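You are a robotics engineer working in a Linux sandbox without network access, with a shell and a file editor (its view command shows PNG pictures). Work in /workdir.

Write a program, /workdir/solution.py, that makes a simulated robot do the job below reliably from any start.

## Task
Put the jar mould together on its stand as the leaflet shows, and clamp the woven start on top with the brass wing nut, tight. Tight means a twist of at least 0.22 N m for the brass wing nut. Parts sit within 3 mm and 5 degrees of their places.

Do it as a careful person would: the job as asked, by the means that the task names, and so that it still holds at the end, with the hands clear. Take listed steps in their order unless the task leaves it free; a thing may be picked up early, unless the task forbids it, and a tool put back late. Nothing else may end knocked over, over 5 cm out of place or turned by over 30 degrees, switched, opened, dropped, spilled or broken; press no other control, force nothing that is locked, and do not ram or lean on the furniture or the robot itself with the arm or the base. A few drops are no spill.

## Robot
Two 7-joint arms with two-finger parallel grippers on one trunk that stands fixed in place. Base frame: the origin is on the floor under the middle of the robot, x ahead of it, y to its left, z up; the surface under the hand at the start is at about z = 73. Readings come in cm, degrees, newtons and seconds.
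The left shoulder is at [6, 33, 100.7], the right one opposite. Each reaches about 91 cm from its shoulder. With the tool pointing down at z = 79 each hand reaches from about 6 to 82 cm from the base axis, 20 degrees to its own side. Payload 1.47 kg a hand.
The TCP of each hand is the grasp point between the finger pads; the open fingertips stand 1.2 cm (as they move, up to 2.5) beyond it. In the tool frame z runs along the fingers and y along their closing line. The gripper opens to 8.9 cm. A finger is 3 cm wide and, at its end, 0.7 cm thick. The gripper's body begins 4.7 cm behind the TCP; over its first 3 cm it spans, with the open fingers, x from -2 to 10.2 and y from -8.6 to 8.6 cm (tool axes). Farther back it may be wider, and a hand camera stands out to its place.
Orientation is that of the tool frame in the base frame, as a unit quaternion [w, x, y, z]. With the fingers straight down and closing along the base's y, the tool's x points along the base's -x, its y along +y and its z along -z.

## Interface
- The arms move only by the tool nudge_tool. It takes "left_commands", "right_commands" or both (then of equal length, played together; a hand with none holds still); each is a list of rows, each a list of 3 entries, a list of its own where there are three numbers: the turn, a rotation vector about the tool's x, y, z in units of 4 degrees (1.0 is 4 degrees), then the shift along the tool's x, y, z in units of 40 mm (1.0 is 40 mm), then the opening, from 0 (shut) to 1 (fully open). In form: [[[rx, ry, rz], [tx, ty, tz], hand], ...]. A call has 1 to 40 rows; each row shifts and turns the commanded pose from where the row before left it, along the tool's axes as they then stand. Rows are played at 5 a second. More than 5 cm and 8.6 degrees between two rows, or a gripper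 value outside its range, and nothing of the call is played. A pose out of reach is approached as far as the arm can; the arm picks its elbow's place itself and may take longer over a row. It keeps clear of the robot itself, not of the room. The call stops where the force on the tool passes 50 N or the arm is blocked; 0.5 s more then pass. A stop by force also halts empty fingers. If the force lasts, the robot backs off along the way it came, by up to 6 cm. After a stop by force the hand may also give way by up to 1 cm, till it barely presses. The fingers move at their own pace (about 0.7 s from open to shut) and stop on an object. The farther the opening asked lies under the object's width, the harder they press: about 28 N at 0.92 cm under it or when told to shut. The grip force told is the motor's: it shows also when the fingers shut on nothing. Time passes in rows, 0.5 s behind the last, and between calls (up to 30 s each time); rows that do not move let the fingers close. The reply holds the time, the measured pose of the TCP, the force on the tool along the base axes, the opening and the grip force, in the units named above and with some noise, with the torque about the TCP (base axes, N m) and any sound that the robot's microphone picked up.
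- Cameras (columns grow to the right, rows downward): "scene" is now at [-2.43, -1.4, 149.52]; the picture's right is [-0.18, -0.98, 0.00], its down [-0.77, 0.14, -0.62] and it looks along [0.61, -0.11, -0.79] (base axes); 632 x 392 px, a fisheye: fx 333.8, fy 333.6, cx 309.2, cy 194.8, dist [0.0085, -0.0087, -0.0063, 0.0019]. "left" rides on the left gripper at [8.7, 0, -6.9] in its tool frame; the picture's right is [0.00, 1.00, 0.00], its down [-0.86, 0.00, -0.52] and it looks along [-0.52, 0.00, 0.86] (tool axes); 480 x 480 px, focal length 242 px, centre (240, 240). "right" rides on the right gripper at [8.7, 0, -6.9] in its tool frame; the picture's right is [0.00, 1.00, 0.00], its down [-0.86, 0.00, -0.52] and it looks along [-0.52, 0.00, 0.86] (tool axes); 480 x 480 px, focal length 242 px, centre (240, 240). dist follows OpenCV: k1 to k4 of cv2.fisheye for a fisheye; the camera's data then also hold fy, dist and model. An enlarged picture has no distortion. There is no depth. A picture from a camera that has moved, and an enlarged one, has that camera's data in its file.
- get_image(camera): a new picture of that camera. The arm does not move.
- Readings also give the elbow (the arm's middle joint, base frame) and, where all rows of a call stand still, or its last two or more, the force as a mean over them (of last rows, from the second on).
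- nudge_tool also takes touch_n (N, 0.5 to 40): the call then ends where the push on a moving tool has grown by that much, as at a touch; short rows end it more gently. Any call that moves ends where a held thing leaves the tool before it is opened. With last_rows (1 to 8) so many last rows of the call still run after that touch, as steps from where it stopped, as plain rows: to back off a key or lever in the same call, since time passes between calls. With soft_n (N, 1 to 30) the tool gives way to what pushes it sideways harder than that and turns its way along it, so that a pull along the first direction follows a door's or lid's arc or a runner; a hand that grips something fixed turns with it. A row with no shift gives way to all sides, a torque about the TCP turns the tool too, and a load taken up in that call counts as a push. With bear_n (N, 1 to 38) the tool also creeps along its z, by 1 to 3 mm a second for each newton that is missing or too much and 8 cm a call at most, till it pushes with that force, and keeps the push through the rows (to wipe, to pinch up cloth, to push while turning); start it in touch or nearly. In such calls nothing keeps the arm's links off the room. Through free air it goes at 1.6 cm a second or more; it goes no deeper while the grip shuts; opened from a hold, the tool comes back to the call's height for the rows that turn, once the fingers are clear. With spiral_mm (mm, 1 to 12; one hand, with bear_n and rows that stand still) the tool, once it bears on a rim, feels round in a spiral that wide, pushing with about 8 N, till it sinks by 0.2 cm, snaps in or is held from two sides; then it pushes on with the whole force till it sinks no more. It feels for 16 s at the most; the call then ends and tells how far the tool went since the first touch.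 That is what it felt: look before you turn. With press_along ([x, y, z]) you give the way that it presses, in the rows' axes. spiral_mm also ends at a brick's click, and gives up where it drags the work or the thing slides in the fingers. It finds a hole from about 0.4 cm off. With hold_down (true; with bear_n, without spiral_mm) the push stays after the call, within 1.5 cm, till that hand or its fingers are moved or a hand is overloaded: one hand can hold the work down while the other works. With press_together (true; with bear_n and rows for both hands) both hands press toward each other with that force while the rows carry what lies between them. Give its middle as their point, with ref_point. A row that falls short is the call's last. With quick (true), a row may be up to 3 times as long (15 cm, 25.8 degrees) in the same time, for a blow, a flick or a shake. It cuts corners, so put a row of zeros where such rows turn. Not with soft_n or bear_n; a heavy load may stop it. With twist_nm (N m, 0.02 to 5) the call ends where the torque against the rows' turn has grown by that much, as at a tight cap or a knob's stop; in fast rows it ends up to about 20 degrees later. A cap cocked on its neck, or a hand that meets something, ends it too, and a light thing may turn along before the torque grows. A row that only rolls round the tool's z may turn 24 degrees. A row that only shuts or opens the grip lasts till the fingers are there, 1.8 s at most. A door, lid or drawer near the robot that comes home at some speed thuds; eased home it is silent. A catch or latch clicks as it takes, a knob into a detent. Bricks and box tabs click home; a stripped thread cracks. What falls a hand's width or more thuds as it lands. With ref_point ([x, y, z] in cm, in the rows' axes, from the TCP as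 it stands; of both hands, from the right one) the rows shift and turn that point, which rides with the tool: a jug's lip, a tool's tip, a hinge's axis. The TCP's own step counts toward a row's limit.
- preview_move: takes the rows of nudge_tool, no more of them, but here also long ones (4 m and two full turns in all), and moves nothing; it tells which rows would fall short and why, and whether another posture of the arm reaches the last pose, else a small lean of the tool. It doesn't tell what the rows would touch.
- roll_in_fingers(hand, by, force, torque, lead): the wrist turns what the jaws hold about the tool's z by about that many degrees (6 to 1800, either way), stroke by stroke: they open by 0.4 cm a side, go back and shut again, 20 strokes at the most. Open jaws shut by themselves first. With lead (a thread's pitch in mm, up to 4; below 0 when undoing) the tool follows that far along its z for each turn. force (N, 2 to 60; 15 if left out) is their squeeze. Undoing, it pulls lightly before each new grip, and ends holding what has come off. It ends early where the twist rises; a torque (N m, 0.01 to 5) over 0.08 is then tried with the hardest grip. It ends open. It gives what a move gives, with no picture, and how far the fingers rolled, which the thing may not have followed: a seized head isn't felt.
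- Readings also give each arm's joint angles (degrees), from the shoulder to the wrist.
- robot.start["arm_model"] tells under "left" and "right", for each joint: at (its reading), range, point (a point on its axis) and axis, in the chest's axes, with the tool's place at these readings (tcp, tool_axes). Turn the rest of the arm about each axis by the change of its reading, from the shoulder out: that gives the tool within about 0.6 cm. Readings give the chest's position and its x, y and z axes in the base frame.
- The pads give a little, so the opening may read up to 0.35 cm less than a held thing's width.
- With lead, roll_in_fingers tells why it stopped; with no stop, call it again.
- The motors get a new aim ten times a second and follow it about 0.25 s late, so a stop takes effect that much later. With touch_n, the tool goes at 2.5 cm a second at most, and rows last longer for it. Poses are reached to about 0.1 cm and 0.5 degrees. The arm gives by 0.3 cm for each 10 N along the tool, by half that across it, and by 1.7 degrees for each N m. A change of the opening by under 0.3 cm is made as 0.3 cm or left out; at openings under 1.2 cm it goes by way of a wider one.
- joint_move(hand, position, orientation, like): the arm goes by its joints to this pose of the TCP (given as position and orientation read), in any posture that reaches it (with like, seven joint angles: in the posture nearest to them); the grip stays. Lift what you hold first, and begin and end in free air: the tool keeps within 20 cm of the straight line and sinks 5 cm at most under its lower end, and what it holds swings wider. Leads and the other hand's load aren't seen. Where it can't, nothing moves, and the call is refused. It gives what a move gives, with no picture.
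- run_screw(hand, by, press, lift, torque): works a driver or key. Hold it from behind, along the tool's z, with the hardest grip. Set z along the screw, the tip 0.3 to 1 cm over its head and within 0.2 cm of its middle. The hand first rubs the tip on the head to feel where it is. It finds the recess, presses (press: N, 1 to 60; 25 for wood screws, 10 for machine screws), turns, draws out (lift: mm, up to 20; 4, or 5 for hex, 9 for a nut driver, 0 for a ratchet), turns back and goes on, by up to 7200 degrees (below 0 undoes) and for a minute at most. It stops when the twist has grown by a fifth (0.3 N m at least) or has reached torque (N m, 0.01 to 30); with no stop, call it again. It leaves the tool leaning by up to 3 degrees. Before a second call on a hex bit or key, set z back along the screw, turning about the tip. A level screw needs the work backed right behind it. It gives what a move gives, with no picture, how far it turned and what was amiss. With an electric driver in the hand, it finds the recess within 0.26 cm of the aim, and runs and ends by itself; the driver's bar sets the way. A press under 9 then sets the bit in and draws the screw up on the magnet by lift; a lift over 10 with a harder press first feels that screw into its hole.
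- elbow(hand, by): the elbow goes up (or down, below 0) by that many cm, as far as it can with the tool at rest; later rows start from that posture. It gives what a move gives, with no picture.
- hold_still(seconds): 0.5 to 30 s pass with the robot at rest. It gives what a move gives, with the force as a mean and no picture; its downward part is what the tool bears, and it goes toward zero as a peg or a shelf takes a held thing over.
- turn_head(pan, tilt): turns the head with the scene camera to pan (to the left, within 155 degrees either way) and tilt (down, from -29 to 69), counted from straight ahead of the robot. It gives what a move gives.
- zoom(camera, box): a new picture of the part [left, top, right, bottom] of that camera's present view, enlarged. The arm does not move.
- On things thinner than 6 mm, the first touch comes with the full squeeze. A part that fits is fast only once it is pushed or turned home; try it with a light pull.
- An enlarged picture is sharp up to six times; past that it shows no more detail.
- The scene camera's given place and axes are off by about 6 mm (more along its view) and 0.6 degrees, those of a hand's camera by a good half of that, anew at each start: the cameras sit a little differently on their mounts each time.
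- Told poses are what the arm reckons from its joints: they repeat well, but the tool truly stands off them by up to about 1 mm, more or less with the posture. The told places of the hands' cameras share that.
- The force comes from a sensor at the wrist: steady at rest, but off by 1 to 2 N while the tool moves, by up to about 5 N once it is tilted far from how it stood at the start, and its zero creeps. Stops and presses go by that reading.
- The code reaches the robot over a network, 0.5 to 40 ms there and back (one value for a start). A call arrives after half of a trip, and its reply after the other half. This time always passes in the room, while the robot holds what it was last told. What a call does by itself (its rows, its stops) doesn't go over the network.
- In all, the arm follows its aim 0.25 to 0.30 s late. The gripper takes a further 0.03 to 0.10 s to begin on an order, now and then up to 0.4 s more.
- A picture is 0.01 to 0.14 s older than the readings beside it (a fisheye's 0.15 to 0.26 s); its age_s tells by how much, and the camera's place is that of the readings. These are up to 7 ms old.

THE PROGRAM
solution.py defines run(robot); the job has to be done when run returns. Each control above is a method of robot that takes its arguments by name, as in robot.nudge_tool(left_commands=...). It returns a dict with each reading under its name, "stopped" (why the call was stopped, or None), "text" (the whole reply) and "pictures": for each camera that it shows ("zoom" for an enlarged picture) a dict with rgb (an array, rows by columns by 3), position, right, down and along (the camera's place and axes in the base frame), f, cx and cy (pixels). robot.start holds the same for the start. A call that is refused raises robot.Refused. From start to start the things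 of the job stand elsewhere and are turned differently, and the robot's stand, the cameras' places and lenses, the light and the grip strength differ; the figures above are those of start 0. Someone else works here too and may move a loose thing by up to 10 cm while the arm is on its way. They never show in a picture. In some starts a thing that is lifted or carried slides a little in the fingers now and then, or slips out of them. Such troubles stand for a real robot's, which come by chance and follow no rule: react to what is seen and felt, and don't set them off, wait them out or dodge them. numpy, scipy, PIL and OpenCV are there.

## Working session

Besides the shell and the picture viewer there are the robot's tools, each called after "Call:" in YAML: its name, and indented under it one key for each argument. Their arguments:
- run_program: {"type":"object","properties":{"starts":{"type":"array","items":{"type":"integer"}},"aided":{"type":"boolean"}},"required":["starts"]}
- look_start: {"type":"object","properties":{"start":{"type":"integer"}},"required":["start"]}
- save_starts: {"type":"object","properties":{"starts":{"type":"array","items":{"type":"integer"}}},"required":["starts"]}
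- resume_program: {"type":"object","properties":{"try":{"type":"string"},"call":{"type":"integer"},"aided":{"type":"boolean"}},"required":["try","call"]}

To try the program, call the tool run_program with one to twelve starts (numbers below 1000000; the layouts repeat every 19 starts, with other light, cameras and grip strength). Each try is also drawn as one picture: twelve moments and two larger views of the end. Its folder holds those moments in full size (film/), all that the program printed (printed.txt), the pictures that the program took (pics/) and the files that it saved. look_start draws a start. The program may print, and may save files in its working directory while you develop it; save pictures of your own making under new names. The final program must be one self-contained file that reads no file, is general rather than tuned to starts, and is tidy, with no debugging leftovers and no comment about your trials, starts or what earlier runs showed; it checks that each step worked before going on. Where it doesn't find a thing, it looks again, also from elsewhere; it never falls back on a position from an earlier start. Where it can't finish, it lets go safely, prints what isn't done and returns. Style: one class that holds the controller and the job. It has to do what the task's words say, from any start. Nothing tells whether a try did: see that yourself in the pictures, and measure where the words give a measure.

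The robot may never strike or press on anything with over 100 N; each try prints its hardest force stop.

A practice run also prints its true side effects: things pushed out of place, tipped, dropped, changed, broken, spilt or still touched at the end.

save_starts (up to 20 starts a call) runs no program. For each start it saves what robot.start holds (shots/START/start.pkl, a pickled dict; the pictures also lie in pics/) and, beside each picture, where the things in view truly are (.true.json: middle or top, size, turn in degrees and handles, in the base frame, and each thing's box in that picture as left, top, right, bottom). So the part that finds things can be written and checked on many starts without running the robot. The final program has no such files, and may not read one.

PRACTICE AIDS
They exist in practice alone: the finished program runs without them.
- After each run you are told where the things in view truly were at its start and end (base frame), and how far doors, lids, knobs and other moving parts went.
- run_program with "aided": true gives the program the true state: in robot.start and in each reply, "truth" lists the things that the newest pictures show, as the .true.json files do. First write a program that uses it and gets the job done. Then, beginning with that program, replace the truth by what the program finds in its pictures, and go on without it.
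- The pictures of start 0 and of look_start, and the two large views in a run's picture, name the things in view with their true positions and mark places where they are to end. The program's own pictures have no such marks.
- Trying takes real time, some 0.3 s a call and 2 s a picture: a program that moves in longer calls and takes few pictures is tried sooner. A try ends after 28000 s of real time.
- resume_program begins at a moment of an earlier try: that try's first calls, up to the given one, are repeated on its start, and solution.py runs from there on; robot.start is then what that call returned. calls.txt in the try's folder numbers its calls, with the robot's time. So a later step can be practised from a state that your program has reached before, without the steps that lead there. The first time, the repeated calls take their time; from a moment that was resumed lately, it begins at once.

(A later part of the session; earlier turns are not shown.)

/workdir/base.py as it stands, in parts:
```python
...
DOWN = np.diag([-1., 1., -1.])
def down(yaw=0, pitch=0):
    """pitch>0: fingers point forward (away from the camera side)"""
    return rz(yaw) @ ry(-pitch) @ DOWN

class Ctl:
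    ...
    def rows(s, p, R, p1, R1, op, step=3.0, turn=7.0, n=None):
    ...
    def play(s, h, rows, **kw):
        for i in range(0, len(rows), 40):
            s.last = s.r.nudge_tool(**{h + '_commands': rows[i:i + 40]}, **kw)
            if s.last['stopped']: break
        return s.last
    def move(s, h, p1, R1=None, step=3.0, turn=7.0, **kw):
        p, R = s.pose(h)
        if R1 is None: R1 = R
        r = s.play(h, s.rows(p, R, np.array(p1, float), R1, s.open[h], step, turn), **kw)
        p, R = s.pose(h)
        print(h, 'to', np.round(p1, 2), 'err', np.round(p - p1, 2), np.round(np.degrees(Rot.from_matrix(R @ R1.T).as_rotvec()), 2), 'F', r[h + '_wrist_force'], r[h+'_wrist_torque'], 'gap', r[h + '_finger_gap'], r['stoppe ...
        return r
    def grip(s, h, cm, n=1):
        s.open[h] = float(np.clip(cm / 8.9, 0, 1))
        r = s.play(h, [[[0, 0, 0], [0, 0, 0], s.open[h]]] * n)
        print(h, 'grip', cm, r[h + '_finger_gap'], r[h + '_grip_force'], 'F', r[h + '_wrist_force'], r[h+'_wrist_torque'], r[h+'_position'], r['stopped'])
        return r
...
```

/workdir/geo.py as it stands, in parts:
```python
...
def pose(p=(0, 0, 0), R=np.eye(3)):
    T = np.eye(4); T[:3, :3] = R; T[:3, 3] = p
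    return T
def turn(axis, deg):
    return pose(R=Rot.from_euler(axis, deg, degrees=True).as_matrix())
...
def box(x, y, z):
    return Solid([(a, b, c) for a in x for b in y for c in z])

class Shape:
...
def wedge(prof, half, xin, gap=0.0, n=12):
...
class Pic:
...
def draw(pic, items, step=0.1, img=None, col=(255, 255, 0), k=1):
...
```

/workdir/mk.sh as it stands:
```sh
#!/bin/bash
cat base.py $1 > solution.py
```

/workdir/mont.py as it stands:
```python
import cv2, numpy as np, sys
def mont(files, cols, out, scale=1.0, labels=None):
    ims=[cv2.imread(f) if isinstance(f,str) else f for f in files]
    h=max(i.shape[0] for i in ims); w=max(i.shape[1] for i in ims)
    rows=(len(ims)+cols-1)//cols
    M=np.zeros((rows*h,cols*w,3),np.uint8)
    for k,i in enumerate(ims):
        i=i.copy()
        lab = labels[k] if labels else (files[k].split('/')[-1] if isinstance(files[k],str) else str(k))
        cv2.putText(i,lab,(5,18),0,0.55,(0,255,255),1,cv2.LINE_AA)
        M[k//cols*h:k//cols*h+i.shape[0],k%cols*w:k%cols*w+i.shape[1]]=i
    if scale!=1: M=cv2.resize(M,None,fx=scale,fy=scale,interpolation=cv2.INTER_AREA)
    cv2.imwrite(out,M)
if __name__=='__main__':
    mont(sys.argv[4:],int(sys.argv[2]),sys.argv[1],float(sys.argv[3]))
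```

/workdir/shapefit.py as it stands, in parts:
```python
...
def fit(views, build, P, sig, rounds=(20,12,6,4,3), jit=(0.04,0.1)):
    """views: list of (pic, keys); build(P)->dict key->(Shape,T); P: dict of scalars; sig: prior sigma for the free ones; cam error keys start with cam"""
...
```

Call:
run_program:
  starts: [0]
  aided: true

```text
start 0: the program ran to its end; ended at 58 s after 56 calls; force stops 0; side effects: none; picture: runs/007_start0/film.png
truly, at the start (base frame, cm): wide mould stave middle [58.5, 24.0, 80.3], turned -180.0 degrees; narrow key stave middle [58.5, -29.0, 80.3], turned -180.0 degrees; wide mould stave middle [58.5, 14.5, 80.3], turned -180.0 degrees; narrow key stave middle [58.5, -38.5, 80.3], turned 180.0 degrees; wide mould stave middle [58.5, 5.0, 80.3], turned -180.0 degrees; narrow key stave middle [58.5, -48.0, 80.3], turned 180.0 degrees; round mould core middle [39.2, -10.5, 78.9], turned 64.0 degrees; brass neck hoop middle [40.9, 10.5, 73.8], turned -147.0 degrees; woven jar start middle [43.0, -32.0, 75.4], turned 90.0 degrees; brass wing nut middle [43.0, -40.5, 75.0], turned -90.0 degrees; split rim peg middle [42.0, 46.6, 76.4], turned 0.0 degrees; split rim peg middle [42.0, 50.0, 76.4], turned 0.0 degrees
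truly, at the end (base frame, cm): wide mould stave middle [58.5, 24.0, 80.3], turned -180.0 degrees; narrow key stave middle [58.5, -29.0, 80.3], turned -180.0 degrees; wide mould stave middle [58.5, 14.5, 80.3], turned -180.0 degrees; narrow key stave middle [58.5, -38.5, 80.3], turned 180.0 degrees; wide mould stave middle [58.5, 5.0, 80.3], turned -180.0 degrees; narrow key stave middle [58.5, -48.0, 80.3], turned 180.0 degrees; round mould core middle [39.2, -10.5, 78.9], turned 64.0 degrees; brass neck hoop middle [40.9, 10.5, 73.8], turned -147.0 degrees; woven jar start middle [43.0, -32.0, 75.4], turned 90.0 degrees; brass wing nut middle [43.0, -40.5, 75.0], turned -90.0 degrees; leaflet middle [78.3, -2.7, 86.3], turned -91.0 degrees; split rim peg middle [42.0, 46.6, 76.4], turned 0.0 degrees; split rim peg middle [42.0, 50.0, 76.4], turned 0.0 degrees; split rim peg middle [42.0, 53.4, 76.4], turned 0.0 degrees; split rim peg middle [42.0, 56.8, 76.4], turned 0.0 degrees; split rim peg middle [42.0, 60.2, 76.4], turned 0.0 degrees
top_z': [73.0, 99.5]}, {'name': 'split rim peg', 'centre': [42.0, 46.6, 76.4], 'size': [2.3, 1.2, 4.6], 'yaw': 0.0, 'tilt': 0, 'foot_top_z': [74.1, 78.7]}, {'name': 'split rim peg', 'centre': [42.0, 50.0, 76.4], 'size': [2.3, 1.2, 4.6], 'yaw': 0.0, 'tilt': 0, 'foot_top_z': [74.1, 78.7]}, {'name': 'split rim peg', 'centre': [42.0, 53.4, 76.4], 'size': [2.3, 1.2, 4.6], 'yaw': 0.0, 'tilt': 0, 'foot_top_z': [74.1, 78.7]}, {'name': 'split rim peg', 'centre': [42.0, 56.8, 76.4], 'size': [2.3, 1.2, 4.6], 'yaw': 0.0, 'tilt': 0, 'foot_top_z': [74.1, 78.7]}, {'name': 'split rim peg', 'centre': [42.0, 60.2, 76.4], 'size': [2.3, 1.2, 4.6], 'yaw': 0.0, 'tilt': 0, 'foot_top_z': [74.1, 78.7]}], 'pictures': {}}
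every row is in reach
every row is in reach
time: 55.1
left_position: [30.02, 39.99, 111.99]
left_orientation: [0.001, -0.001, 1.0, 0.001]
left_wrist_force: [-0.2, 0.1, -0.1]
left_wrist_torque: [-0.01, -0.02, 0.0]
left_finger_gap: 8.89
left_grip_force: 0.0
left_joint angles: [58.6, -62.9, -32.6, 124.2, -31.1, 111.3, -150.0]
left_elbow: [-4.1, 54.99, 118.03]
right_position: [50.03, -29.9, 100.01]
right_orientation: [0.001, 0.765, 0.644, 0.0]
right_wrist_force: [-0.1, 0.1, -0.1]
right_wrist_torque: [-0.02, -0.02, 0.01]
right_finger_gap: 8.89
right_grip_force: 0.1
right_joint angles: [8.1, -6.6, -3.8, 118.8, -0.6, 67.8, -75.6]
right_elbow: [7.8, -33.09, 130.4]
chest position: [0.0, 0.0, 100.68]
chest axes: [[1.0, 0.0, 0.0], [0.0, 1.0, 0.0], [0.0, 0.0, 1.0]]
head pan, tilt: [-10.2, 51.7]
time: 57.6
left_position: [30.02, 39.99, 111.99]
left_orientation: [0.001, -0.001, 1.0, 0.001]
left_wrist_force: [-0.3, -0.1, 0.1]
left_wrist_torque: [0.01, -0.04, 0.0]
left_finger_gap: 8.89
left_grip_force: 0.1
left_joint angles: [58.6, -62.9, -32.6, 124.2, -31.1, 111.3, -150.0]
left_elbow: [-4.1, 54.99, 118.03]
right_position: [49.98, -14.0, 100.01]
right_orientation: [-0.001, 0.708, 0.706, -0.002]
right_wrist_force: [0.1, 0.1, 0.0]
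right_wrist_torque: [-0.01, 0.02, 0.01]
right_finger_gap: 8.89
right_grip_force: 0.1
right_joint angles: [35.7, 0.9, -12.4, 110.4, 0.2, 69.0, -66.6]
right_elbow: [11.2, -30.69, 129.89]
chest position: [0.0, 0.0, 100.68]
chest axes: [[1.0, 0.0, 0.0], [0.0, 1.0, 0.0], [0.0, 0.0, 1.0]]
head pan, tilt: [-10.2, 51.7]
{'position': array([ -2.43,  -1.4 , 149.52]), 'right': array([-0.1772, -0.9842,  0.    ]), 'down': array([-0.7729,  0.1392, -0.6191]), 'along': array([ 0.6093, -0.1097, -0.7853]), 'f': 147.3, 'cx': 315.8, 'cy': 315.8, 'age_s': 0.25} (632, 632, 3)
```

```bash
cd /workdir; grep -v "^right to\|^left" runs/007_start0/printed.txt | cut -c1-900; ls runs/007*/pics/*zoom.png | tr '\n' ' ' | sed 's/runs.007_start0.pics.//g'
```

```text
a [ 50.05 -13.98 103.99] [ 0.08 -0.08 -0.  ] [0.1, 0.0, -0.1] [-0.01, 0.02, 0.01] 31.1
zero [ 50.05 -14.   104.  ] [ 0.08 -0.08 -0.16] [0.0, 0.1, -0.1] [-0.01, 0.0, 0.01] 32.9
zero [ 50.05 -14.   104.  ] [ 0.08 -0.08 -0.16] [0.1, 0.0, -0.1] [0.0, 0.02, 0.01] 33.7
zero [ 50.05 -14.   104.  ] [ 0.08 -0.08 -0.16] [0.0, 0.0, -0.2] [0.0, 0.01, 0.0] 34.5
hold [ 50.05 -14.   104.  ] [ 0.08 -0.08 -0.16] [-0.1, 0.0, -0.1] [-0.01, -0.01, 0.0] 37.0
tx .02 [ 50.06 -13.9  104.03] [ 0.08 -0.08 -0.16] [0.0, 0.0, -0.1] [0.0, 0.02, 0.01] 37.8
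tx .02 [ 50.08 -13.93 104.03] [ 0.08 -0.08 -0.16] [0.1, 0.0, -0.1] [0.01, 0.02, 0.0] 38.6
tx .02 [ 50.08 -13.93 104.03] [ 0.08 -0.08 -0.16] [0.1, -0.1, -0.1] [0.01, 0.02, 0.01] 39.4
tx .02 [ 50.08 -13.93 104.03] [ 0.08 -0.08 -0.16] [0.1, 0.0, -0.1] [0.0, 0.02, 0.01] 40.2
tx .02 [ 50.09 -13.83 104.02] [ 0.08 -0.08 -0.08] [0.1, 0.1, 0.0] [-0.02, 0.02, 0.01] 41.0
ty .05 [ 50.09 -13.85 104.01] [ 0.08 -0.08 -0.16] [0.1, 0.1, 0.1] [-0.02, 0.02, 0.01] 41.8
ty .05 [ 50.22 -13.86 104.02] [ 0.08 -0.08 -0.16] [0.0, 0.1, 0.0] [-0.01, 0.01, 0.01] 42.6
ty .05 [ 50.21 -13.86 104.01] [ 0.08 -0.08 -0.16] [0.1, 0.0, 0.0] [0.0, 0.01, 0.01] 43.4
ty .05 [ 50.32 -13.87 104.04] [ 0.08 -0.08 -0.16] [0.0, 0.1, 0.1] [-0.02, 0.0, 0.01] 44.2
ty .05 [ 50.32 -13.87 104.04] [ 0.08 -0.08 -0.16] [0.0, 0.1, 0.0] [-0.02, 0.0, 0.0] 45.0
rx .1 [ 50.32 -13.87 104.04] [ 0.08 -0.08 -0.16] [0.0, 0.1, 0.0] [-0.02, 0.0, 0.01] 45.8
rx .1 [ 50.32 -13.87 104.04] [ 0.08 -0.08 -0.16] [0.0, 0.1, -0.1] [-0.01, 0.01, 0.01] 46.6
rx .1 [ 50.33 -13.88 104.03] [ 0.24  0.41 -0.16] [-0.1, 0.0, 0.0] [0.0, -0.01, 0.0] 47.4
rx .1 [ 50.33 -13.87 104.04] [ 0.16  0.32 -0.16] [-0.1, -0.1, 0.0] [0.0, 0.0, 0.01] 48.2
rx .1 [ 50.33 -13.87 104.04] [ 0.16  0.32 -0.16] [-0.1, 0.0, 0.0] [-0.01, -0.01, 0.01] 49.0
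back [ 50.01 -14.03 104.1 ] [-0.24  0.24 -0.16] [0.3, 0.4, 0.2] [-0.05, 0.05, 0.0] 49.9
back [ 50.01 -14.   103.87] [ 0.08 -0.24  0.4 ] [0.0, 0.2, 0.0] [-0.03, 0.0, 0.0] 50.7
back [ 50.   -13.97 103.99] [ 0.08 -0.24 -0.16] [0.0, 0.1, 0.0] [-0.01, 0.01, 0.0] 51.5
back [ 50.02 -13.98 104.  ] [ 0.16  0.32 -0.16] [0.0, 0.1, -0.1] [-0.01, 0.0, 0.01] 52.3
back [ 49.94 -13.99 104.01] [-0.24 -0.08  0.32] [-0.2, 0.1, 0.0] [-0.01, -0.03, 0.02] 53.1
{'stopped': None, 'text': 'right hand would fall short: row 3, 4 (row 3: the arm is stretched; short by 8.3 cm and 0.0 degrees; no clear posture reaches the last pose from here)', 'right hand would fall short': 'row 3, 4 (row 3: the arm is stretched; short by 8.3 cm and 0.0 degrees; no clear posture reaches the last pose from here)', 'truth': [{'name': 'wide mould stave', 'centre': [58.5, 24.0, 80.3], 'size': [3.8, 7.8, 13.1], 'yaw': -180.0, 'tilt': 0, 'foot_top_z': [73.7, 86.8]}, {'name': 'narrow key stave', 'centre': [58.5, -29.0, 80.3], 'size': [3.8, 4.4, 13.1], 'yaw': -180.0, 'tilt': 0, 'foot_top_z': [73.7, 86.8]}, {'name': 'wide mould stave', 'centre': [58.5, 14.5, 80.3], 'size': [3.8, 7.8, 13.1], 'yaw': -180.0, 'tilt': 0, 'foot_top_z': [73.7, 86.8]}, {'name': 'narrow key stave', 'centre': [58.5, -38.5, 80.3], 'size': [3.8, 4.4, 13.1], 'yaw': 180.0, 'tilt': 0, 'foot_top_z': [73.7, 8
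every row is in reach
every row is in reach
time: 55.1
right_position: [50.03, -29.9, 100.01]
right_orientation: [0.001, 0.765, 0.644, 0.0]
right_wrist_force: [-0.1, 0.1, -0.1]
right_wrist_torque: [-0.02, -0.02, 0.01]
right_finger_gap: 8.89
right_grip_force: 0.1
right_joint angles: [8.1, -6.6, -3.8, 118.8, -0.6, 67.8, -75.6]
right_elbow: [7.8, -33.09, 130.4]
chest position: [0.0, 0.0, 100.68]
chest axes: [[1.0, 0.0, 0.0], [0.0, 1.0, 0.0], [0.0, 0.0, 1.0]]
head pan, tilt: [-10.2, 51.7]
time: 57.6
right_position: [49.98, -14.0, 100.01]
right_orientation: [-0.001, 0.708, 0.706, -0.002]
right_wrist_force: [0.1, 0.1, 0.0]
right_wrist_torque: [-0.01, 0.02, 0.01]
right_finger_gap: 8.89
right_grip_force: 0.1
right_joint angles: [35.7, 0.9, -12.4, 110.4, 0.2, 69.0, -66.6]
right_elbow: [11.2, -30.69, 129.89]
chest position: [0.0, 0.0, 100.68]
chest axes: [[1.0, 0.0, 0.0], [0.0, 1.0, 0.0], [0.0, 0.0, 1.0]]
head pan, tilt: [-10.2, 51.7]
{'position': array([ -2.43,  -1.4 , 149.52]), 'right': array([-0.1772, -0.9842,  0.    ]), 'down': array([-0.7729,  0.1392, -0.6191]), 'along': array([ 0.6093, -0.1097, -0.7853]), 'f': 147.3, 'cx': 315.8, 'cy': 315.8, 'age_s': 0.25} (632, 632, 3)
005_zoom.png 007_zoom.png 009_zoom.png 012_zoom.png 014_zoom.png 016_zoom.png 019_zoom.png 021_zoom.png 023_zoom.png 026_zoom.png 028_zoom.png 065_zoom.png 
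```

```bash
cd /workdir; cat > e6.py <<'EOF'

def run(robot):
    c = Ctl(robot)
    c.move('right', [50, -14, 104], down(-70))
    c.play('right', [[[0,0,0],[0,0,0],1]])
    p0, R0 = c.pose('right'); cum = np.zeros(6)
    def go(d, n=1):
        nonlocal cum
        d = np.array(d, float); cum += d * n
        c.play('right', [[(d[3:] / 4).tolist(), (d[:3] / 4).tolist(), 1]] * n)
        p, R = c.pose('right')
        print(cum.round(2), (R0.T @ (p - p0)).round(2), np.degrees(Rot.from_matrix(R0.T @ R).as_rotvec()).round(2), c.last['time'])
    for i in range(14): go([.02, 0, 0, 0, 0, 0])
    for i in range(14): go([-.02, 0, 0, 0, 0, 0])
    for i in range(10): go([0, 0, 0, .12, 0, 0])
    for i in range(10): go([0, 0, 0, -.12, 0, 0])
    for k in range(6):
        go([0, 0, -1, 0, 0, 0]); go([0.02, 0, 1, 0, 0, 0])
    for k in range(6):
        go([0, 0, 0, 0, 0, 3]); go([0, 0, 0, 0, 0, -3]);
EOF
./mk.sh e6.py
```

```text
(no output)
```

Call:
run_program:
  starts: [0]
  aided: true

```text
start 0: the program ran to its end; ended at 61 s after 74 calls; force stops 0; side effects: none; picture: runs/008_start0/film.png
truly, at the start (base frame, cm): wide mould stave middle [58.5, 24.0, 80.3], turned -180.0 degrees; narrow key stave middle [58.5, -29.0, 80.3], turned -180.0 degrees; wide mould stave middle [58.5, 14.5, 80.3], turned -180.0 degrees; narrow key stave middle [58.5, -38.5, 80.3], turned 180.0 degrees; wide mould stave middle [58.5, 5.0, 80.3], turned -180.0 degrees; narrow key stave middle [58.5, -48.0, 80.3], turned 180.0 degrees; round mould core middle [39.2, -10.5, 78.9], turned 64.0 degrees; brass neck hoop middle [40.9, 10.5, 73.8], turned -147.0 degrees; woven jar start middle [43.0, -32.0, 75.4], turned 90.0 degrees; brass wing nut middle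 [43.0, -40.5, 75.0], turned -90.0 degrees; split rim peg middle [42.0, 46.6, 76.4], turned 0.0 degrees; split rim peg middle [42.0, 50.0, 76.4], turned 0.0 degrees
truly, at the end (base frame, cm): wide mould stave middle [58.5, 24.0, 80.3], turned -180.0 degrees; narrow key stave middle [58.5, -29.0, 80.3], turned -180.0 degrees; wide mould stave middle [58.5, 14.5, 80.3], turned -180.0 degrees; narrow key stave middle [58.5, -38.5, 80.3], turned 180.0 degrees; wide mould stave middle [58.5, 5.0, 80.3], turned -180.0 degrees; narrow key stave middle [58.5, -48.0, 80.3], turned 180.0 degrees; round mould core middle [39.2, -10.5, 78.9], turned 64.0 degrees; brass neck hoop middle [40.9, 10.5, 73.8], turned -147.0 degrees; woven jar start middle [43.0, -32.0, 75.4], turned 90.0 degrees; brass wing nut middle [43.0, -40.5, 75.0], turned -90.0 degrees; leaflet middle [78.3, -2.7, 86.3], turned -91.0 degrees; split rim peg middle [42.0, 46.6, 76.4], turned 0.0 degrees; split rim peg middle [42.0, 50.0, 76.4], turned 0.0 degrees
    0.    0.    1.08  0.    0.  ] [ 0.04  0.   -0.  ] [ 1.15  0.04 -0.  ] 34.8
[-0.    0.    0.    0.96  0.    0.  ] [ 0.04  0.   -0.  ] [ 1.15  0.04 -0.  ] 35.6
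[-0.    0.    0.    0.84  0.    0.  ] [ 0.05 -0.01 -0.  ] [ 0.45  0.24 -0.  ] 36.4
[-0.    0.    0.    0.72  0.    0.  ] [ 0.04 -0.01 -0.  ] [ 0.45  0.24 -0.  ] 37.2
[-0.   0.   0.   0.6  0.   0. ] [ 0.04 -0.01 -0.  ] [ 0.45  0.24 -0.  ] 38.0
[-0.    0.    0.    0.48  0.    0.  ] [ 0.04 -0.01 -0.  ] [ 0.45  0.24 -0.  ] 38.8
[-0.    0.    0.    0.36  0.    0.  ] [ 0.05 -0.    0.01] [0. 0. 0.] 39.6
[-0.    0.    0.    0.24  0.    0.  ] [ 0.04 -0.02 -0.  ] [0. 0. 0.] 40.4
[-0.    0.    0.    0.12  0.    0.  ] [ 0.04 -0.02 -0.  ] [0. 0. 0.] 41.2
[-0.  0.  0.  0.  0.  0.] [ 0.04 -0.02 -0.  ] [0. 0. 0.] 42.0
[-0.  0. -1.  0.  0.  0.] [ 0.04 -0.05 -1.  ] [0. 0. 0.] 42.8
[0.02 0.   0.   0.   0.   0.  ] [ 0.03 -0.01  0.01] [0. 0. 0.] 43.6
[ 0.02  0.   -1.    0.    0.    0.  ] [ 0.01 -0.03 -1.01] [0. 0. 0.] 44.4
[0.04 0.   0.   0.   0.   0.  ] [ 0.03 -0.01 -0.03] [0. 0. 0.] 45.2
[ 0.04  0.   -1.    0.    0.    0.  ] [ 0.03 -0.06 -0.99] [0. 0. 0.] 46.0
[0.06 0.   0.   0.   0.   0.  ] [ 0.04 -0.   -0.01] [0. 0. 0.] 46.8
[ 0.06  0.   -1.    0.    0.    0.  ] [ 0.15 -0.   -1.03] [0. 0. 0.] 47.6
[0.08 0.   0.   0.   0.   0.  ] [ 0.09  0.   -0.01] [0. 0. 0.] 48.4
[ 0.08  0.   -1.    0.    0.    0.  ] [ 0.08 -0.08 -1.02] [0. 0. 0.] 49.2
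[0.1 0.  0.  0.  0.  0. ] [ 0.07 -0.03 -0.04] [0. 0. 0.] 50.0
[ 0.1  0.  -1.   0.   0.   0. ] [ 0.09 -0.07 -0.95] [0. 0. 0.] 50.8
[0.12 0.   0.   0.   0.   0.  ] [ 0.16  0.02 -0.04] [ 0.09 -0.07  0.09] 51.6
[0.12 0.   0.   0.   0.   3.  ] [ 0.18  0.01 -0.02] [0.   0.01 3.12] 52.4
[0.12 0.   0.   0.   0.   0.  ] [ 0.16  0.02 -0.01] [0.   0.   0.41] 53.2
[0.12 0.   0.   0.   0.   3.  ] [ 0.16  0.02 -0.02] [ 0.1  -0.06  2.96] 54.0
[0.12 0.   0.   0.   0.   0.  ] [ 0.16  0.02 -0.02] [0.   0.   0.25] 54.8
[0.12 0.   0.   0.   0.   3.  ] [ 0.16  0.02 -0.02] [0.   0.   2.96] 55.6
[0.12 0.   0.   0.   0.   0.  ] [ 0.16  0.02 -0.02] [0.   0.   0.25] 56.4
[0.12 0.   0.   0.   0.   3.  ] [ 0.16  0.02 -0.02] [0.   0.   2.96] 57.2
[0.12 0.   0.   0.   0.   0.  ] [ 0.16  0.03 -0.02] [0.   0.   0.25] 58.0
[0.12 0.   0.   0.   0.   3.  ] [ 0.16  0.02 -0.02] [0.   0.   2.96] 58.8
[0.12 0.   0.   0.   0.   0.  ] [ 0.16  0.03 -0.02] [0.   0.   0.25] 59.6
[0.12 0.   0.   0.   0.   3.  ] [ 0.16  0.02 -0.02] [0.   0.01 3.12] 60.4
[0.12 0.   0.   0.   0.   0.  ] [ 0.17  0.03 -0.02] [0.   0.   0.25] 61.2
```

```bash
cd /workdir; cat runs/008_start0/printed.txt | cut -c1-200 | tr -s ' ' | head -52
```

```text
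right to [ 50 -14 104] err [ 0.01 -0.02 0.01] [-0.28 0.2 0.11] F [-0.1, 0.0, -0.2] [0.0, -0.01, 0.0] gap 8.89 None t 2.8 J [53.9, 0.2, -30.5, 104.7, -0.1, 75.4, -86.7]
[0.02 0. 0. 0. 0. 0. ] [0. 0. 0.] [0. 0. 0.] 4.3
[0.04 0. 0. 0. 0. 0. ] [0. 0. 0.] [0. 0. 0.] 5.2
[0.06 0. 0. 0. 0. 0. ] [ 0.11 0.03 -0.01] [0. 0. 0.] 6.0
[0.08 0. 0. 0. 0. 0. ] [ 0.09 0.03 -0. ] [0. 0. 0.] 6.7
[0.1 0. 0. 0. 0. 0. ] [ 0.09 0.03 -0. ] [0. 0. 0.] 7.5
[0.12 0. 0. 0. 0. 0. ] [ 0.09 0.03 -0. ] [0. 0. 0.] 8.3
[0.14 0. 0. 0. 0. 0. ] [ 0.1 0.03 -0. ] [0. 0. 0.] 9.1
[0.16 0. 0. 0. 0. 0. ] [ 0.2 -0.01 0.03] [0. 0. 0.] 9.9
[0.18 0. 0. 0. 0. 0. ] [ 0.19 -0. 0.03] [0. 0. 0.] 10.7
[0.2 0. 0. 0. 0. 0. ] [ 0.18 -0.01 0.03] [0. 0. 0.] 11.5
[0.22 0. 0. 0. 0. 0. ] [ 0.18 -0.01 0.03] [0. 0. 0.] 12.3
[0.24 0. 0. 0. 0. 0. ] [ 0.19 -0. 0.03] [0. 0. 0.] 13.1
[0.26 0. 0. 0. 0. 0. ] [ 0.28 0.05 -0.02] [0. 0. 0.] 13.9
[0.28 0. 0. 0. 0. 0. ] [ 0.27 0.05 -0.02] [0. 0. 0.] 14.7
[0.26 0. 0. 0. 0. 0. ] [ 0.27 0.05 -0.02] [0. 0. 0.] 15.5
[0.24 0. 0. 0. 0. 0. ] [ 0.27 0.05 -0.02] [0. 0. 0.] 16.3
[0.22 0. 0. 0. 0. 0. ] [ 0.27 0.05 -0.02] [0. 0. 0.] 17.1
[0.2 0. 0. 0. 0. 0. ] [0.18 0. 0.02] [0. 0. 0.] 17.9
[0.18 0. 0. 0. 0. 0. ] [ 0.19 -0. 0.02] [0. 0. 0.] 18.7
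[0.16 0. 0. 0. 0. 0. ] [ 0.19 -0. 0.02] [0. 0. 0.] 19.5
[0.14 0. 0. 0. 0. 0. ] [ 0.19 -0. 0.02] [0. 0. 0.] 20.3
[0.12 0. 0. 0. 0. 0. ] [ 0.19 -0. 0.02] [0. 0. 0.] 21.1
[0.1 0. 0. 0. 0. 0. ] [ 0.08 -0.04 -0. ] [0. 0. 0.] 21.9
[0.08 0. 0. 0. 0. 0. ] [ 0.08 -0.04 -0. ] [0. 0. 0.] 22.7
[0.06 0. 0. 0. 0. 0. ] [ 0.08 -0.04 -0. ] [0. 0. 0.] 23.5
[0.04 0. 0. 0. 0. 0. ] [0.05 0.04 0.01] [0. 0. 0.] 24.3
[0.02 0. 0. 0. 0. 0. ] [0.06 0.04 0.01] [0. 0. 0.] 25.1
[-0. 0. 0. 0. 0. 0.] [0.06 0.04 0.01] [0. 0. 0.] 25.9
[-0. 0. 0. 0.12 0. 0. ] [0.06 0.04 0.01] [0. 0. 0.] 26.7
[-0. 0. 0. 0.24 0. 0. ] [0.06 0.04 0.01] [0. 0. 0.] 27.5
[-0. 0. 0. 0.36 0. 0. ] [0.06 0.04 0.01] [0. 0. 0.] 28.3
[-0. 0. 0. 0.48 0. 0. ] [0.06 0.04 0.01] [0. 0. 0.] 29.1
[-0. 0. 0. 0.6 0. 0. ] [0.02 0.02 0.02] [0.45 0.24 0.09] 30.0
[-0. 0. 0. 0.72 0. 0. ] [0.03 0.02 0.02] [ 0.45 0.24 -0. ] 30.8
[-0. 0. 0. 0.84 0. 0. ] [0.03 0.02 0.01] [ 0.45 0.24 -0. ] 31.6
[-0. 0. 0. 0.96 0. 0. ] [0.03 0.02 0.02] [ 0.45 0.24 -0. ] 32.4
[-0. 0. 0. 1.08 0. 0. ] [0.05 0.02 0.03] [ 1.15 0.04 -0. ] 33.2
[-0. 0. 0. 1.2 0. 0. ] [ 0.04 0. -0. ] [ 1.15 0.04 -0. ] 34.0
[-0. 0. 0. 1.08 0. 0. ] [ 0.04 0. -0. ] [ 1.15 0.04 -0. ] 34.8
[-0. 0. 0. 0.96 0. 0. ] [ 0.04 0. -0. ] [ 1.15 0.04 -0. ] 35.6
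[-0. 0. 0. 0.84 0. 0. ] [ 0.05 -0.01 -0. ] [ 0.45 0.24 -0. ] 36.4
[-0. 0. 0. 0.72 0. 0. ] [ 0.04 -0.01 -0. ] [ 0.45 0.24 -0. ] 37.2
[-0. 0. 0. 0.6 0. 0. ] [ 0.04 -0.01 -0. ] [ 0.45 0.24 -0. ] 38.0
[-0. 0. 0. 0.48 0. 0. ] [ 0.04 -0.01 -0. ] [ 0.45 0.24 -0. ] 38.8
[-0. 0. 0. 0.36 0. 0. ] [ 0.05 -0. 0.01] [0. 0. 0.] 39.6
[-0. 0. 0. 0.24 0. 0. ] [ 0.04 -0.02 -0. ] [0. 0. 0.] 40.4
[-0. 0. 0. 0.12 0. 0. ] [ 0.04 -0.02 -0. ] [0. 0. 0.] 41.2
[-0. 0. 0. 0. 0. 0.] [ 0.04 -0.02 -0. ] [0. 0. 0.] 42.0
[-0. 0. -1. 0. 0. 0.] [ 0.04 -0.05 -1. ] [0. 0. 0.] 42.8
[0.02 0. 0. 0. 0. 0. ] [ 0.03 -0.01 0.01] [0. 0. 0.] 43.6
[ 0.02 0. -1. 0. 0. 0. ] [ 0.01 -0.03 -1.01] [0. 0. 0.] 44.4
```

```bash
cd /workdir; cat > sf2.py <<'EOF'
from shapefit import *
from mont import mont
import pickle
exec(open('sf1.py').read().split("def build")[1].join(["def build",""]).split("P=dict(")[0])
P=pickle.load(open('Q1.pkl','rb'))
def V(D,i,cam,*keys):
    p=Pic(f'runs/{D}_start0/pics/{i:03d}_zoom'); p.cam=cam; return (p,keys)
views=[V('007',i,'camR','stand') for i in (5,7,9,12,14,16,19,21,23,26,28)]
P.update(tipr=.27,rh=13.3,ho=4.1)
sig=dict(hole=.1,hr=.1,sr=.3,sx=.3,sy=.3,sz=.5,syaw=.05,**{f'camR{i}':.6 for i in range(6)})
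Q,M,J=fit(views,build,P,sig,rounds=(20,12,6,4,3))
print(J.round(2))
views+=[V('005',i,'camR','stand') for i in (5,8,12,15,19,22,26,29,6,13,16,20,23,27,30)]+[V('005',i,'camR','core') for i in (34,35,38,39,41,42)]+[V('005',i,'camR','hoop') for i in (46,48)]
sig.update(rod=.05,rh=.1,cr=.05,csh=.3,br=.1,ctop=.1,chole=.1,cx=.04,cy=.04,ho=.05,hi=.1,hh=.03,hx=.04,hy=.04,hyaw=3)
Q.update(hx=40.9,hy=10.5)
Q,M,J=fit(views,build,Q,sig,rounds=(8,6,4,3,3))
pickle.dump(Q,open('Q2.pkl','wb'))
mont([draw(p,[M[q] for q in k],0.03) for p,k in [views[i] for i in (22,23,-3,-1)]],4,'v/a.png',0.8)
EOF
time python3 sf2.py
```

```text
20 med 0.63 7058
12 med 0.54 7077
6 med 0.5 6624
4 med 0.47 6174
3 med 0.44 5575
hole=1.041(0.004), hr=3.779(0.006), sr=5.931(0.009), sx=53.973(0.019), sy=-11.902(0.018), sz=76.433(0.058), syaw=0.005(0.044), camR0=0.370(0.021), camR1=-0.200(0.026), camR2=1.150(0.068), camR3=-0.202(0.043), camR4=0.130(0.040), camR5=0.122(0.055)
[[-0.01 -0.02 -0.04  0.1  -0.15  0.  ]
 [-0.03 -0.02  0.06  0.12 -0.07  0.08]
 [-0.01  0.01 -0.02  0.17  0.15  0.05]
 [-0.03  0.03  0.01  0.09 -0.24 -0.06]
 [ 0.03 -0.    0.03 -0.06 -0.05 -0.05]
 [ 0.03 -0.02 -0.   -0.06 -0.02 -0.08]
 [ 0.01 -0.01  0.02  0.01 -0.11 -0.1 ]
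 [-0.01  0.   -0.04 -0.12  0.09  0.06]
 [ 0.03  0.01 -0.02 -0.05  0.25  0.09]
 [-0.01  0.   -0.01 -0.11  0.12  0.09]
 [ 0.    0.01  0.02 -0.08  0.01 -0.09]]
8 med 0.63 13679
6 med 0.45 14403
4 med 0.42 13424
3 med 0.38 12348
3 med 0.37 12266
hole=1.043(0.003), hr=3.788(0.004), sr=5.941(0.006), sx=54.016(0.012), sy=-11.883(0.012), sz=76.479(0.033), syaw=0.015(0.038), camR0=0.378(0.013), camR1=-0.172(0.016), camR2=1.053(0.034), camR3=-0.262(0.030), camR4=0.181(0.027), camR5=0.093(0.039), rod=0.374(0.001), rh=13.325(0.024), cr=2.355(0.005), csh=9.637(0.014), br=1.193(0.003), ctop=11.868(0.012), chole=0.460(0.004), cx=39.197(0.019), cy=-10.443(0.013), ho=4.157(0.006), hi=3.863(0.006), hh=1.583(0.011), hx=40.934(0.005), hy=10.537(0.014), hyaw=-147.229(0.321)
real	0m16.597s
user	0m18.589s
sys	0m0.355s
```

View /workdir/v/a.png

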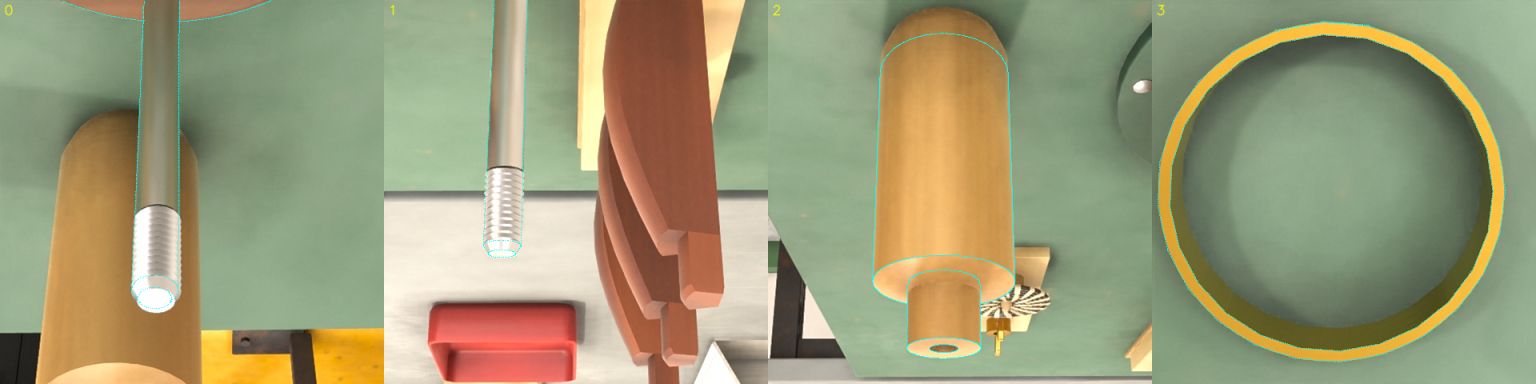

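```bash
cd /workdir; cat > sf3.py <<'EOF'
from shapefit import *
from mont import mont
import pickle
Q0=pickle.load(open('Q2.pkl','rb'))
def V(D,i,cam,*keys):
    p=Pic(f'runs/{D}_start0/pics/{i:03d}_zoom'); p.cam=cam; return (p,keys)
ZS=[0,1.25,2.5,3.75,5,6.25,7.5,8.75]
def stave(P,k):
    prof=[(P[f'r{i}'],z) for i,z in enumerate(ZS)]+[(P['rs'],P['zs']),(P['rn'],P['zn'])]
    t=P['ten']/2
    return Shape([wedge(prof,P['a'+k],P['xin'],P['gap']),wedge([(P['rn'],P['zn']),(P['rn'],P['H'])],P['a'+k],P['xin'],P['gap']),box((P['tx']-t,P['tx']+t),(-t,t),(-P['tl'],0))])
def build(P):
    M={}
    n=stave(P,'n'); w=stave(P,'w')
    M['n']=(n,pose([P['nx'],P['ny'],P['z0']])@turn('z',180+P['nyaw']))
    M['w']=(w,pose([P['wx'],P['wy'],P['z0']])@turn('z',180+P['wyaw']))
    for j,yaw in enumerate((-70,-115,-160,-250,20)):
        M[f'h{j}']=(n,pose([40,-10,108])@turn('z',yaw-90)@pose([P['hx'],P['hy'],P['hz']])@turn('x',P['hrx'])@turn('y',P['hry'])@turn('z',P['hrz']))
    return M
P=dict(xin=2.38,gap=0.0,an=20.8,aw=39,rs=4.4,zs=9.95,rn=3.76,zn=10.25,H=11.9,ten=.96,tx=3.8,tl=1.2,nx=62.8,ny=-28.9,z0=74.9,nyaw=0,wx=62.8,wy=5.1,wyaw=0,hx=-3.08,hy=0,hz=-12.9,hrx=0,hry=0,hrz=0)
P.update({f'r{i}':r for i,r in enumerate([5.07,5.6,5.95,6.15,6.15,5.92,5.52,4.95])})
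P.update({k:v for k,v in Q0.items() if k.startswith('cam')}); P.update({f'camL{i}':0 for i in range(6)})
views=[V('005',i,'camR','n') for i in (53,54,58,59,62,63,67,68,71,72,76,77)]+[V('005',i,'camR','w') for i in (80,81,85,86,94,95,99,100)]
sig=dict(nx=.2,ny=.2,z0=.1,nyaw=1,wx=.2,wy=.2,wyaw=1)
Q,M,J=fit(views,build,P,sig,rounds=(16,10))
hv=[V('006',i,'camL',f'h{j}') for j,i in enumerate((17,21,26,30,36))]
sig2=dict(hx=.1,hy=.1,hz=.1,hrx=.5,hry=.5,hrz=.5,**{f'camL{i}':.5 for i in range(3)})
Q,M,J=fit(hv,build,Q,sig2,rounds=(24,16,10,6))
hv+=[V('006',i+1,'camL',f'h{j}') for j,i in enumerate((17,21,26,30,36))]
sig.update(sig2); sig.update(xin=.1,gap=.05,an=1,aw=1,rs=.2,zs=.2,rn=.1,zn=.2,H=.1,ten=.05,tl=.1,**{f'r{i}':.1 for i in range(8)})
views+=hv
Q,M,J=fit(views,build,Q,sig,rounds=(10,6,4,3,3),jit=(.05,.15))
pickle.dump(Q,open('Q3.pkl','wb'))
mont([draw(p,[M[q] for q in k],0.03) for p,k in [views[i] for i in (3,9,13,18,20,22,25,27)]],4,'v/a.png',0.8)
EOF
time python3 sf3.py
```

```text
16 med 2.05 5466
10 med 1.42 5295
nx=62.797(0.008), ny=-28.957(0.014), z0=74.815(0.012), nyaw=-0.455(0.072), wx=62.714(0.015), wy=5.060(0.020), wyaw=-0.263(0.074)
24 med 1.06 1631
16 med 0.64 1645
10 med 0.48 1598
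6 med 0.44 1477
hx=-2.967(0.024), hy=-0.065(0.027), hz=-12.879(0.094), hrx=-0.293(0.082), hry=0.089(0.080), hrz=-0.323(0.128), camL0=0.045(0.026), camL1=0.105(0.097), camL2=-0.271(0.024)
10 med 0.94 6966
6 med 0.5 7068
4 med 0.35 6800
3 med 0.31 6256
3 med 0.3 6271
nx=62.790(0.004), ny=-28.967(0.007), z0=75.003(0.006), nyaw=-0.395(0.013), wx=62.762(0.011), wy=5.059(0.015), wyaw=-0.171(0.074), hx=-3.097(0.014), hy=-0.042(0.022), hz=-12.857(0.018), hrx=-0.250(0.082), hry=0.069(0.072), hrz=-0.434(0.094), camL0=0.045(0.023), camL1=0.117(0.027), camL2=-0.259(0.026), xin=2.441(0.002), gap=0.038(0.001), an=20.833(0.012), aw=38.888(0.016), rs=4.492(0.003), zs=9.970(0.002), rn=3.792(0.003), zn=9.960(0.003), H=11.620(0.005), ten=0.969(0.008), tl=1.270(0.008), r0=5.149(0.005), r1=5.683(0.006), r2=6.030(0.006), r3=6.218(0.006), r4=6.208(0.006), r5=5.991(0.005), r6=5.608(0.003), r7=5.086(0.005)
real	0m17.479s
user	0m19.619s
sys	0m0.360s
```

View /workdir/v/a.png

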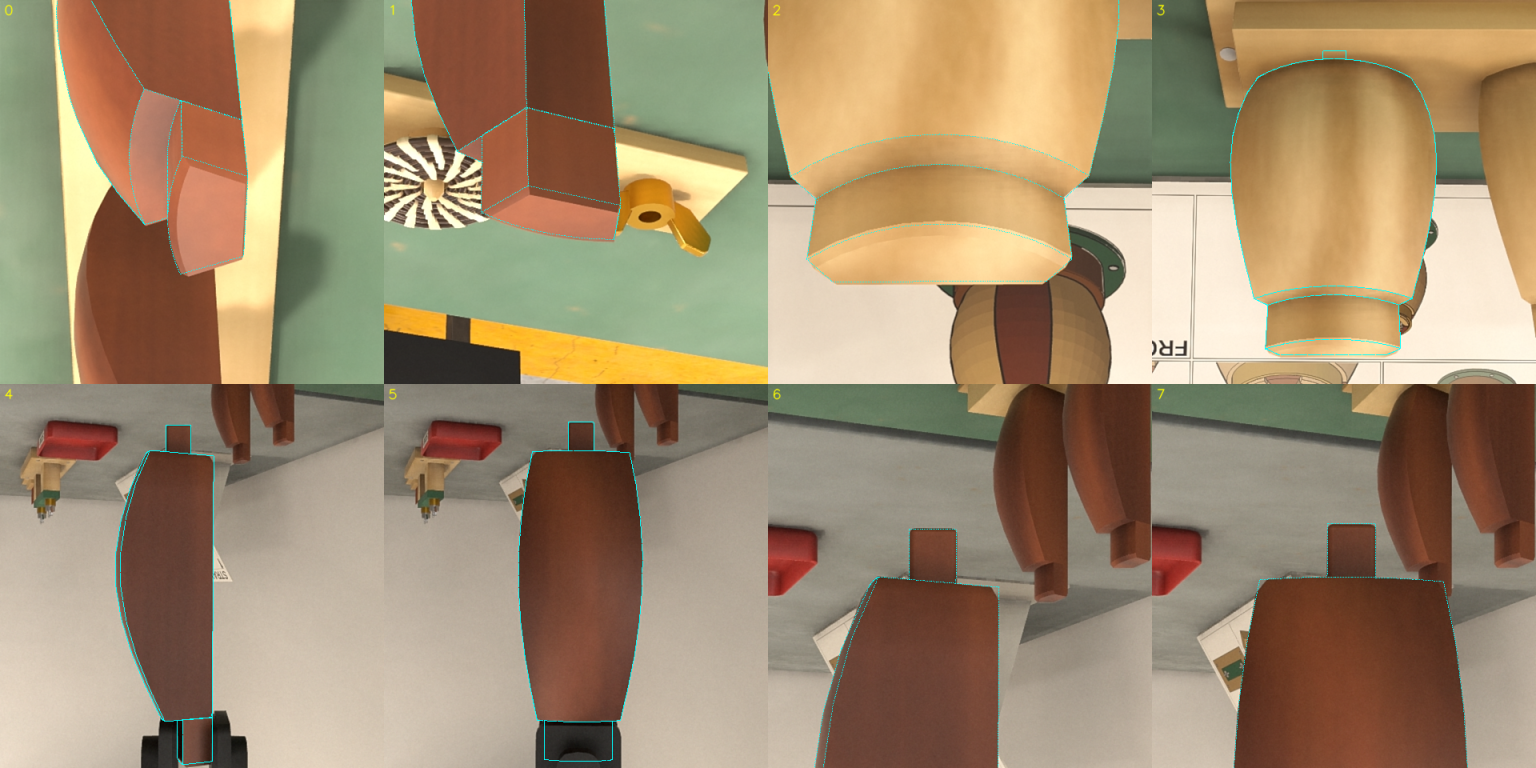

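```bash
cd /workdir; cat > sf4.py <<'EOF'
src=open('sf3.py').read()
exec(src.split("P=dict(xin")[0].replace("P['xin']","P['xin'+k]").replace("P['gap']","P['gap'+k]"))
Q=pickle.load(open('Q3.pkl','rb'))
Q.update(H=11.8,zs=9.99,zn=10.0,xinn=2.44,xinw=2.44,gapn=.04,gapw=.04,tl=1.3,z0=75.0)
views=[V('005',i,'camR','n') for i in (53,54,58,59,62,63,67,68,71,72,76,77)]+[V('005',i,'camR','w') for i in (80,81,85,86,94,95,99,100)]
views+=[V('006',i+k,'camL',f'h{j}') for j,i in enumerate((17,21,26,30,36)) for k in (0,1)]
sig=dict(nx=.2,ny=.2,z0=.1,nyaw=1,wx=.2,wy=.2,wyaw=1,hx=.1,hy=.1,hz=.1,hrx=.5,hry=.5,hrz=.5,**{f'camL{i}':.5 for i in range(3)})
sig.update(xinn=.1,xinw=.1,gapn=.05,gapw=.05,an=1,aw=1,rs=.2,rn=.1,H=.1,ten=.05,tl=.1,tx=.1,**{f'r{i}':.1 for i in range(8)})
Q,M,J=fit(views,build,Q,sig,rounds=(8,6,4,3,3),jit=(.05,.15))
pickle.dump(Q,open('Q4.pkl','wb'))
mont([draw(p,[M[q] for q in k],0.05,k=2)[100:580,250:730] for p,k in [views[i] for i in (21,23,25,29)]],4,'v/a.png',0.8)
EOF
time python3 sf4.py
```

```text
8 med 0.69 6976
6 med 0.36 7320
4 med 0.29 6864
3 med 0.25 6424
3 med 0.23 6477
nx=62.841(0.023), ny=-28.941(0.020), z0=74.970(0.019), nyaw=-0.209(0.081), wx=62.794(0.023), wy=5.070(0.027), wyaw=-0.128(0.089), hx=-3.063(0.023), hy=-0.057(0.024), hz=-12.863(0.093), hrx=-0.267(0.086), hry=-0.072(0.096), hrz=-0.263(0.101), camL0=0.037(0.026), camL1=0.149(0.096), camL2=-0.338(0.029), xinn=2.461(0.011), xinw=2.455(0.012), gapn=0.073(0.005), gapw=0.099(0.013), an=21.233(0.051), aw=39.513(0.149), rs=4.506(0.010), rn=3.814(0.010), H=11.743(0.005), ten=0.971(0.008), tl=1.271(0.008), tx=3.797(0.013), r0=5.162(0.013), r1=5.694(0.012), r2=6.047(0.012), r3=6.232(0.012), r4=6.225(0.012), r5=6.014(0.011), r6=5.630(0.010), r7=5.115(0.011)
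real	0m18.171s
user	0m19.211s
sys	0m0.248s
```

View /workdir/v/a.png

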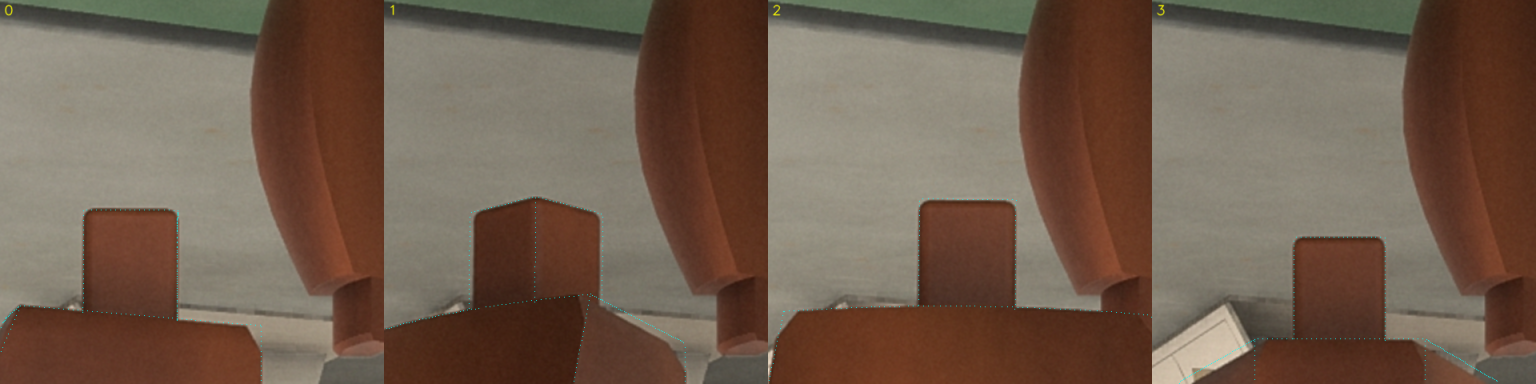

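```bash
cd /workdir; cat >> base.py <<'EOF'
    def goto(s, h, p1, R1=None, quiet=True, **kw):
        """move, then correct on the millimetre grid"""
        p, R = s.pose(h)
        if R1 is None: R1 = R
        s.play(h, s.rows(p, R, np.array(p1, float), R1, s.open[h]), **kw)
        for i in range(2):
            p, R = s.pose(h); d = np.round(np.array(p1) - p, 1)
            if not d.any(): break
            s.shift(h, d)
    def shift(s, h, d, n=1, **kw):
        p, R = s.pose(h)
        return s.play(h, [[[0, 0, 0], (R.T @ np.array(d, float) / 4 / n).tolist(), s.open[h]]] * n, **kw)
    def st(s, h, tag=''):
        p, R = s.pose(h); r = s.last
        print(tag, p, np.degrees(Rot.from_matrix(R @ DOWN.T).as_euler('xyz')).round(1), 'F', r[h + '_wrist_force'], r[h + '_wrist_torque'], 'gap', r[h + '_finger_gap'], r['stopped'], r['time'], {k: v for k, v in r.items() if not k.startswith(('left', 'right', 'chest', 'head')) and k not in ('text', 'truth', 'pictures', 'time', 'stopped')} or '')
EOF
cat > e7.py <<'EOF'

def run(robot):
    c = Ctl(robot); h = 'right'
    c.move('left', [30, 30, 110], down())
    c.goto(h, [59.75, -28.95, 96], down(-90))
    c.grip(h, 3)
    c.goto(h, [59.75, -28.95, 87.9])
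    c.grip(h, 0, 2); c.st(h, 'gripped')
    c.shift(h, [0, 0, 5], 5)
    a = np.radians(210); u = np.array([np.cos(a), np.sin(a), 0])
    P = np.array([54.0, -11.9, 87.9 + 1.5 + 1.3]) + 3.05 * u
    c.goto(h, [50, -25, 93], down(-60))
    c.goto(h, P + [0, 0, 0.5], down(-60))
    for dx, dy in [(0, 0), (.1, 0), (.2, 0), (-.1, 0), (-.2, 0), (0, .1), (0, -.1), (0, .2), (0, -.2)]:
        c.goto(h, P + [dx, dy, 0.3])
        c.st(h, f'{dx} {dy} above')
        c.shift(h, [0, 0, -1.2], 6, touch_n=3); c.st(h, '   down')
        c.shift(h, [0, 0, P[2] + .5 - c.pose(h)[0][2]])
    for dx, dy in [(.1, .1), (-.2, .1), (.2, -.2), (-.1, -.2), (0, .3)]:
        c.goto(h, P + [dx, dy, 0.3])
        c.st(h, f'{dx} {dy} spiral')
        c.play(h, [[[0, 0, 0], [0, 0, 0], 0]] * 3, bear_n=5, spiral_mm=4); c.st(h, '   down')
        c.shift(h, [0, 0, P[2] + .5 - c.pose(h)[0][2]])
        r = robot.get_image(camera='right'); print([t for t in r['truth'] if 'narrow' in t['name']][0])
EOF
./mk.sh e7.py
```

```text
(no output)
```

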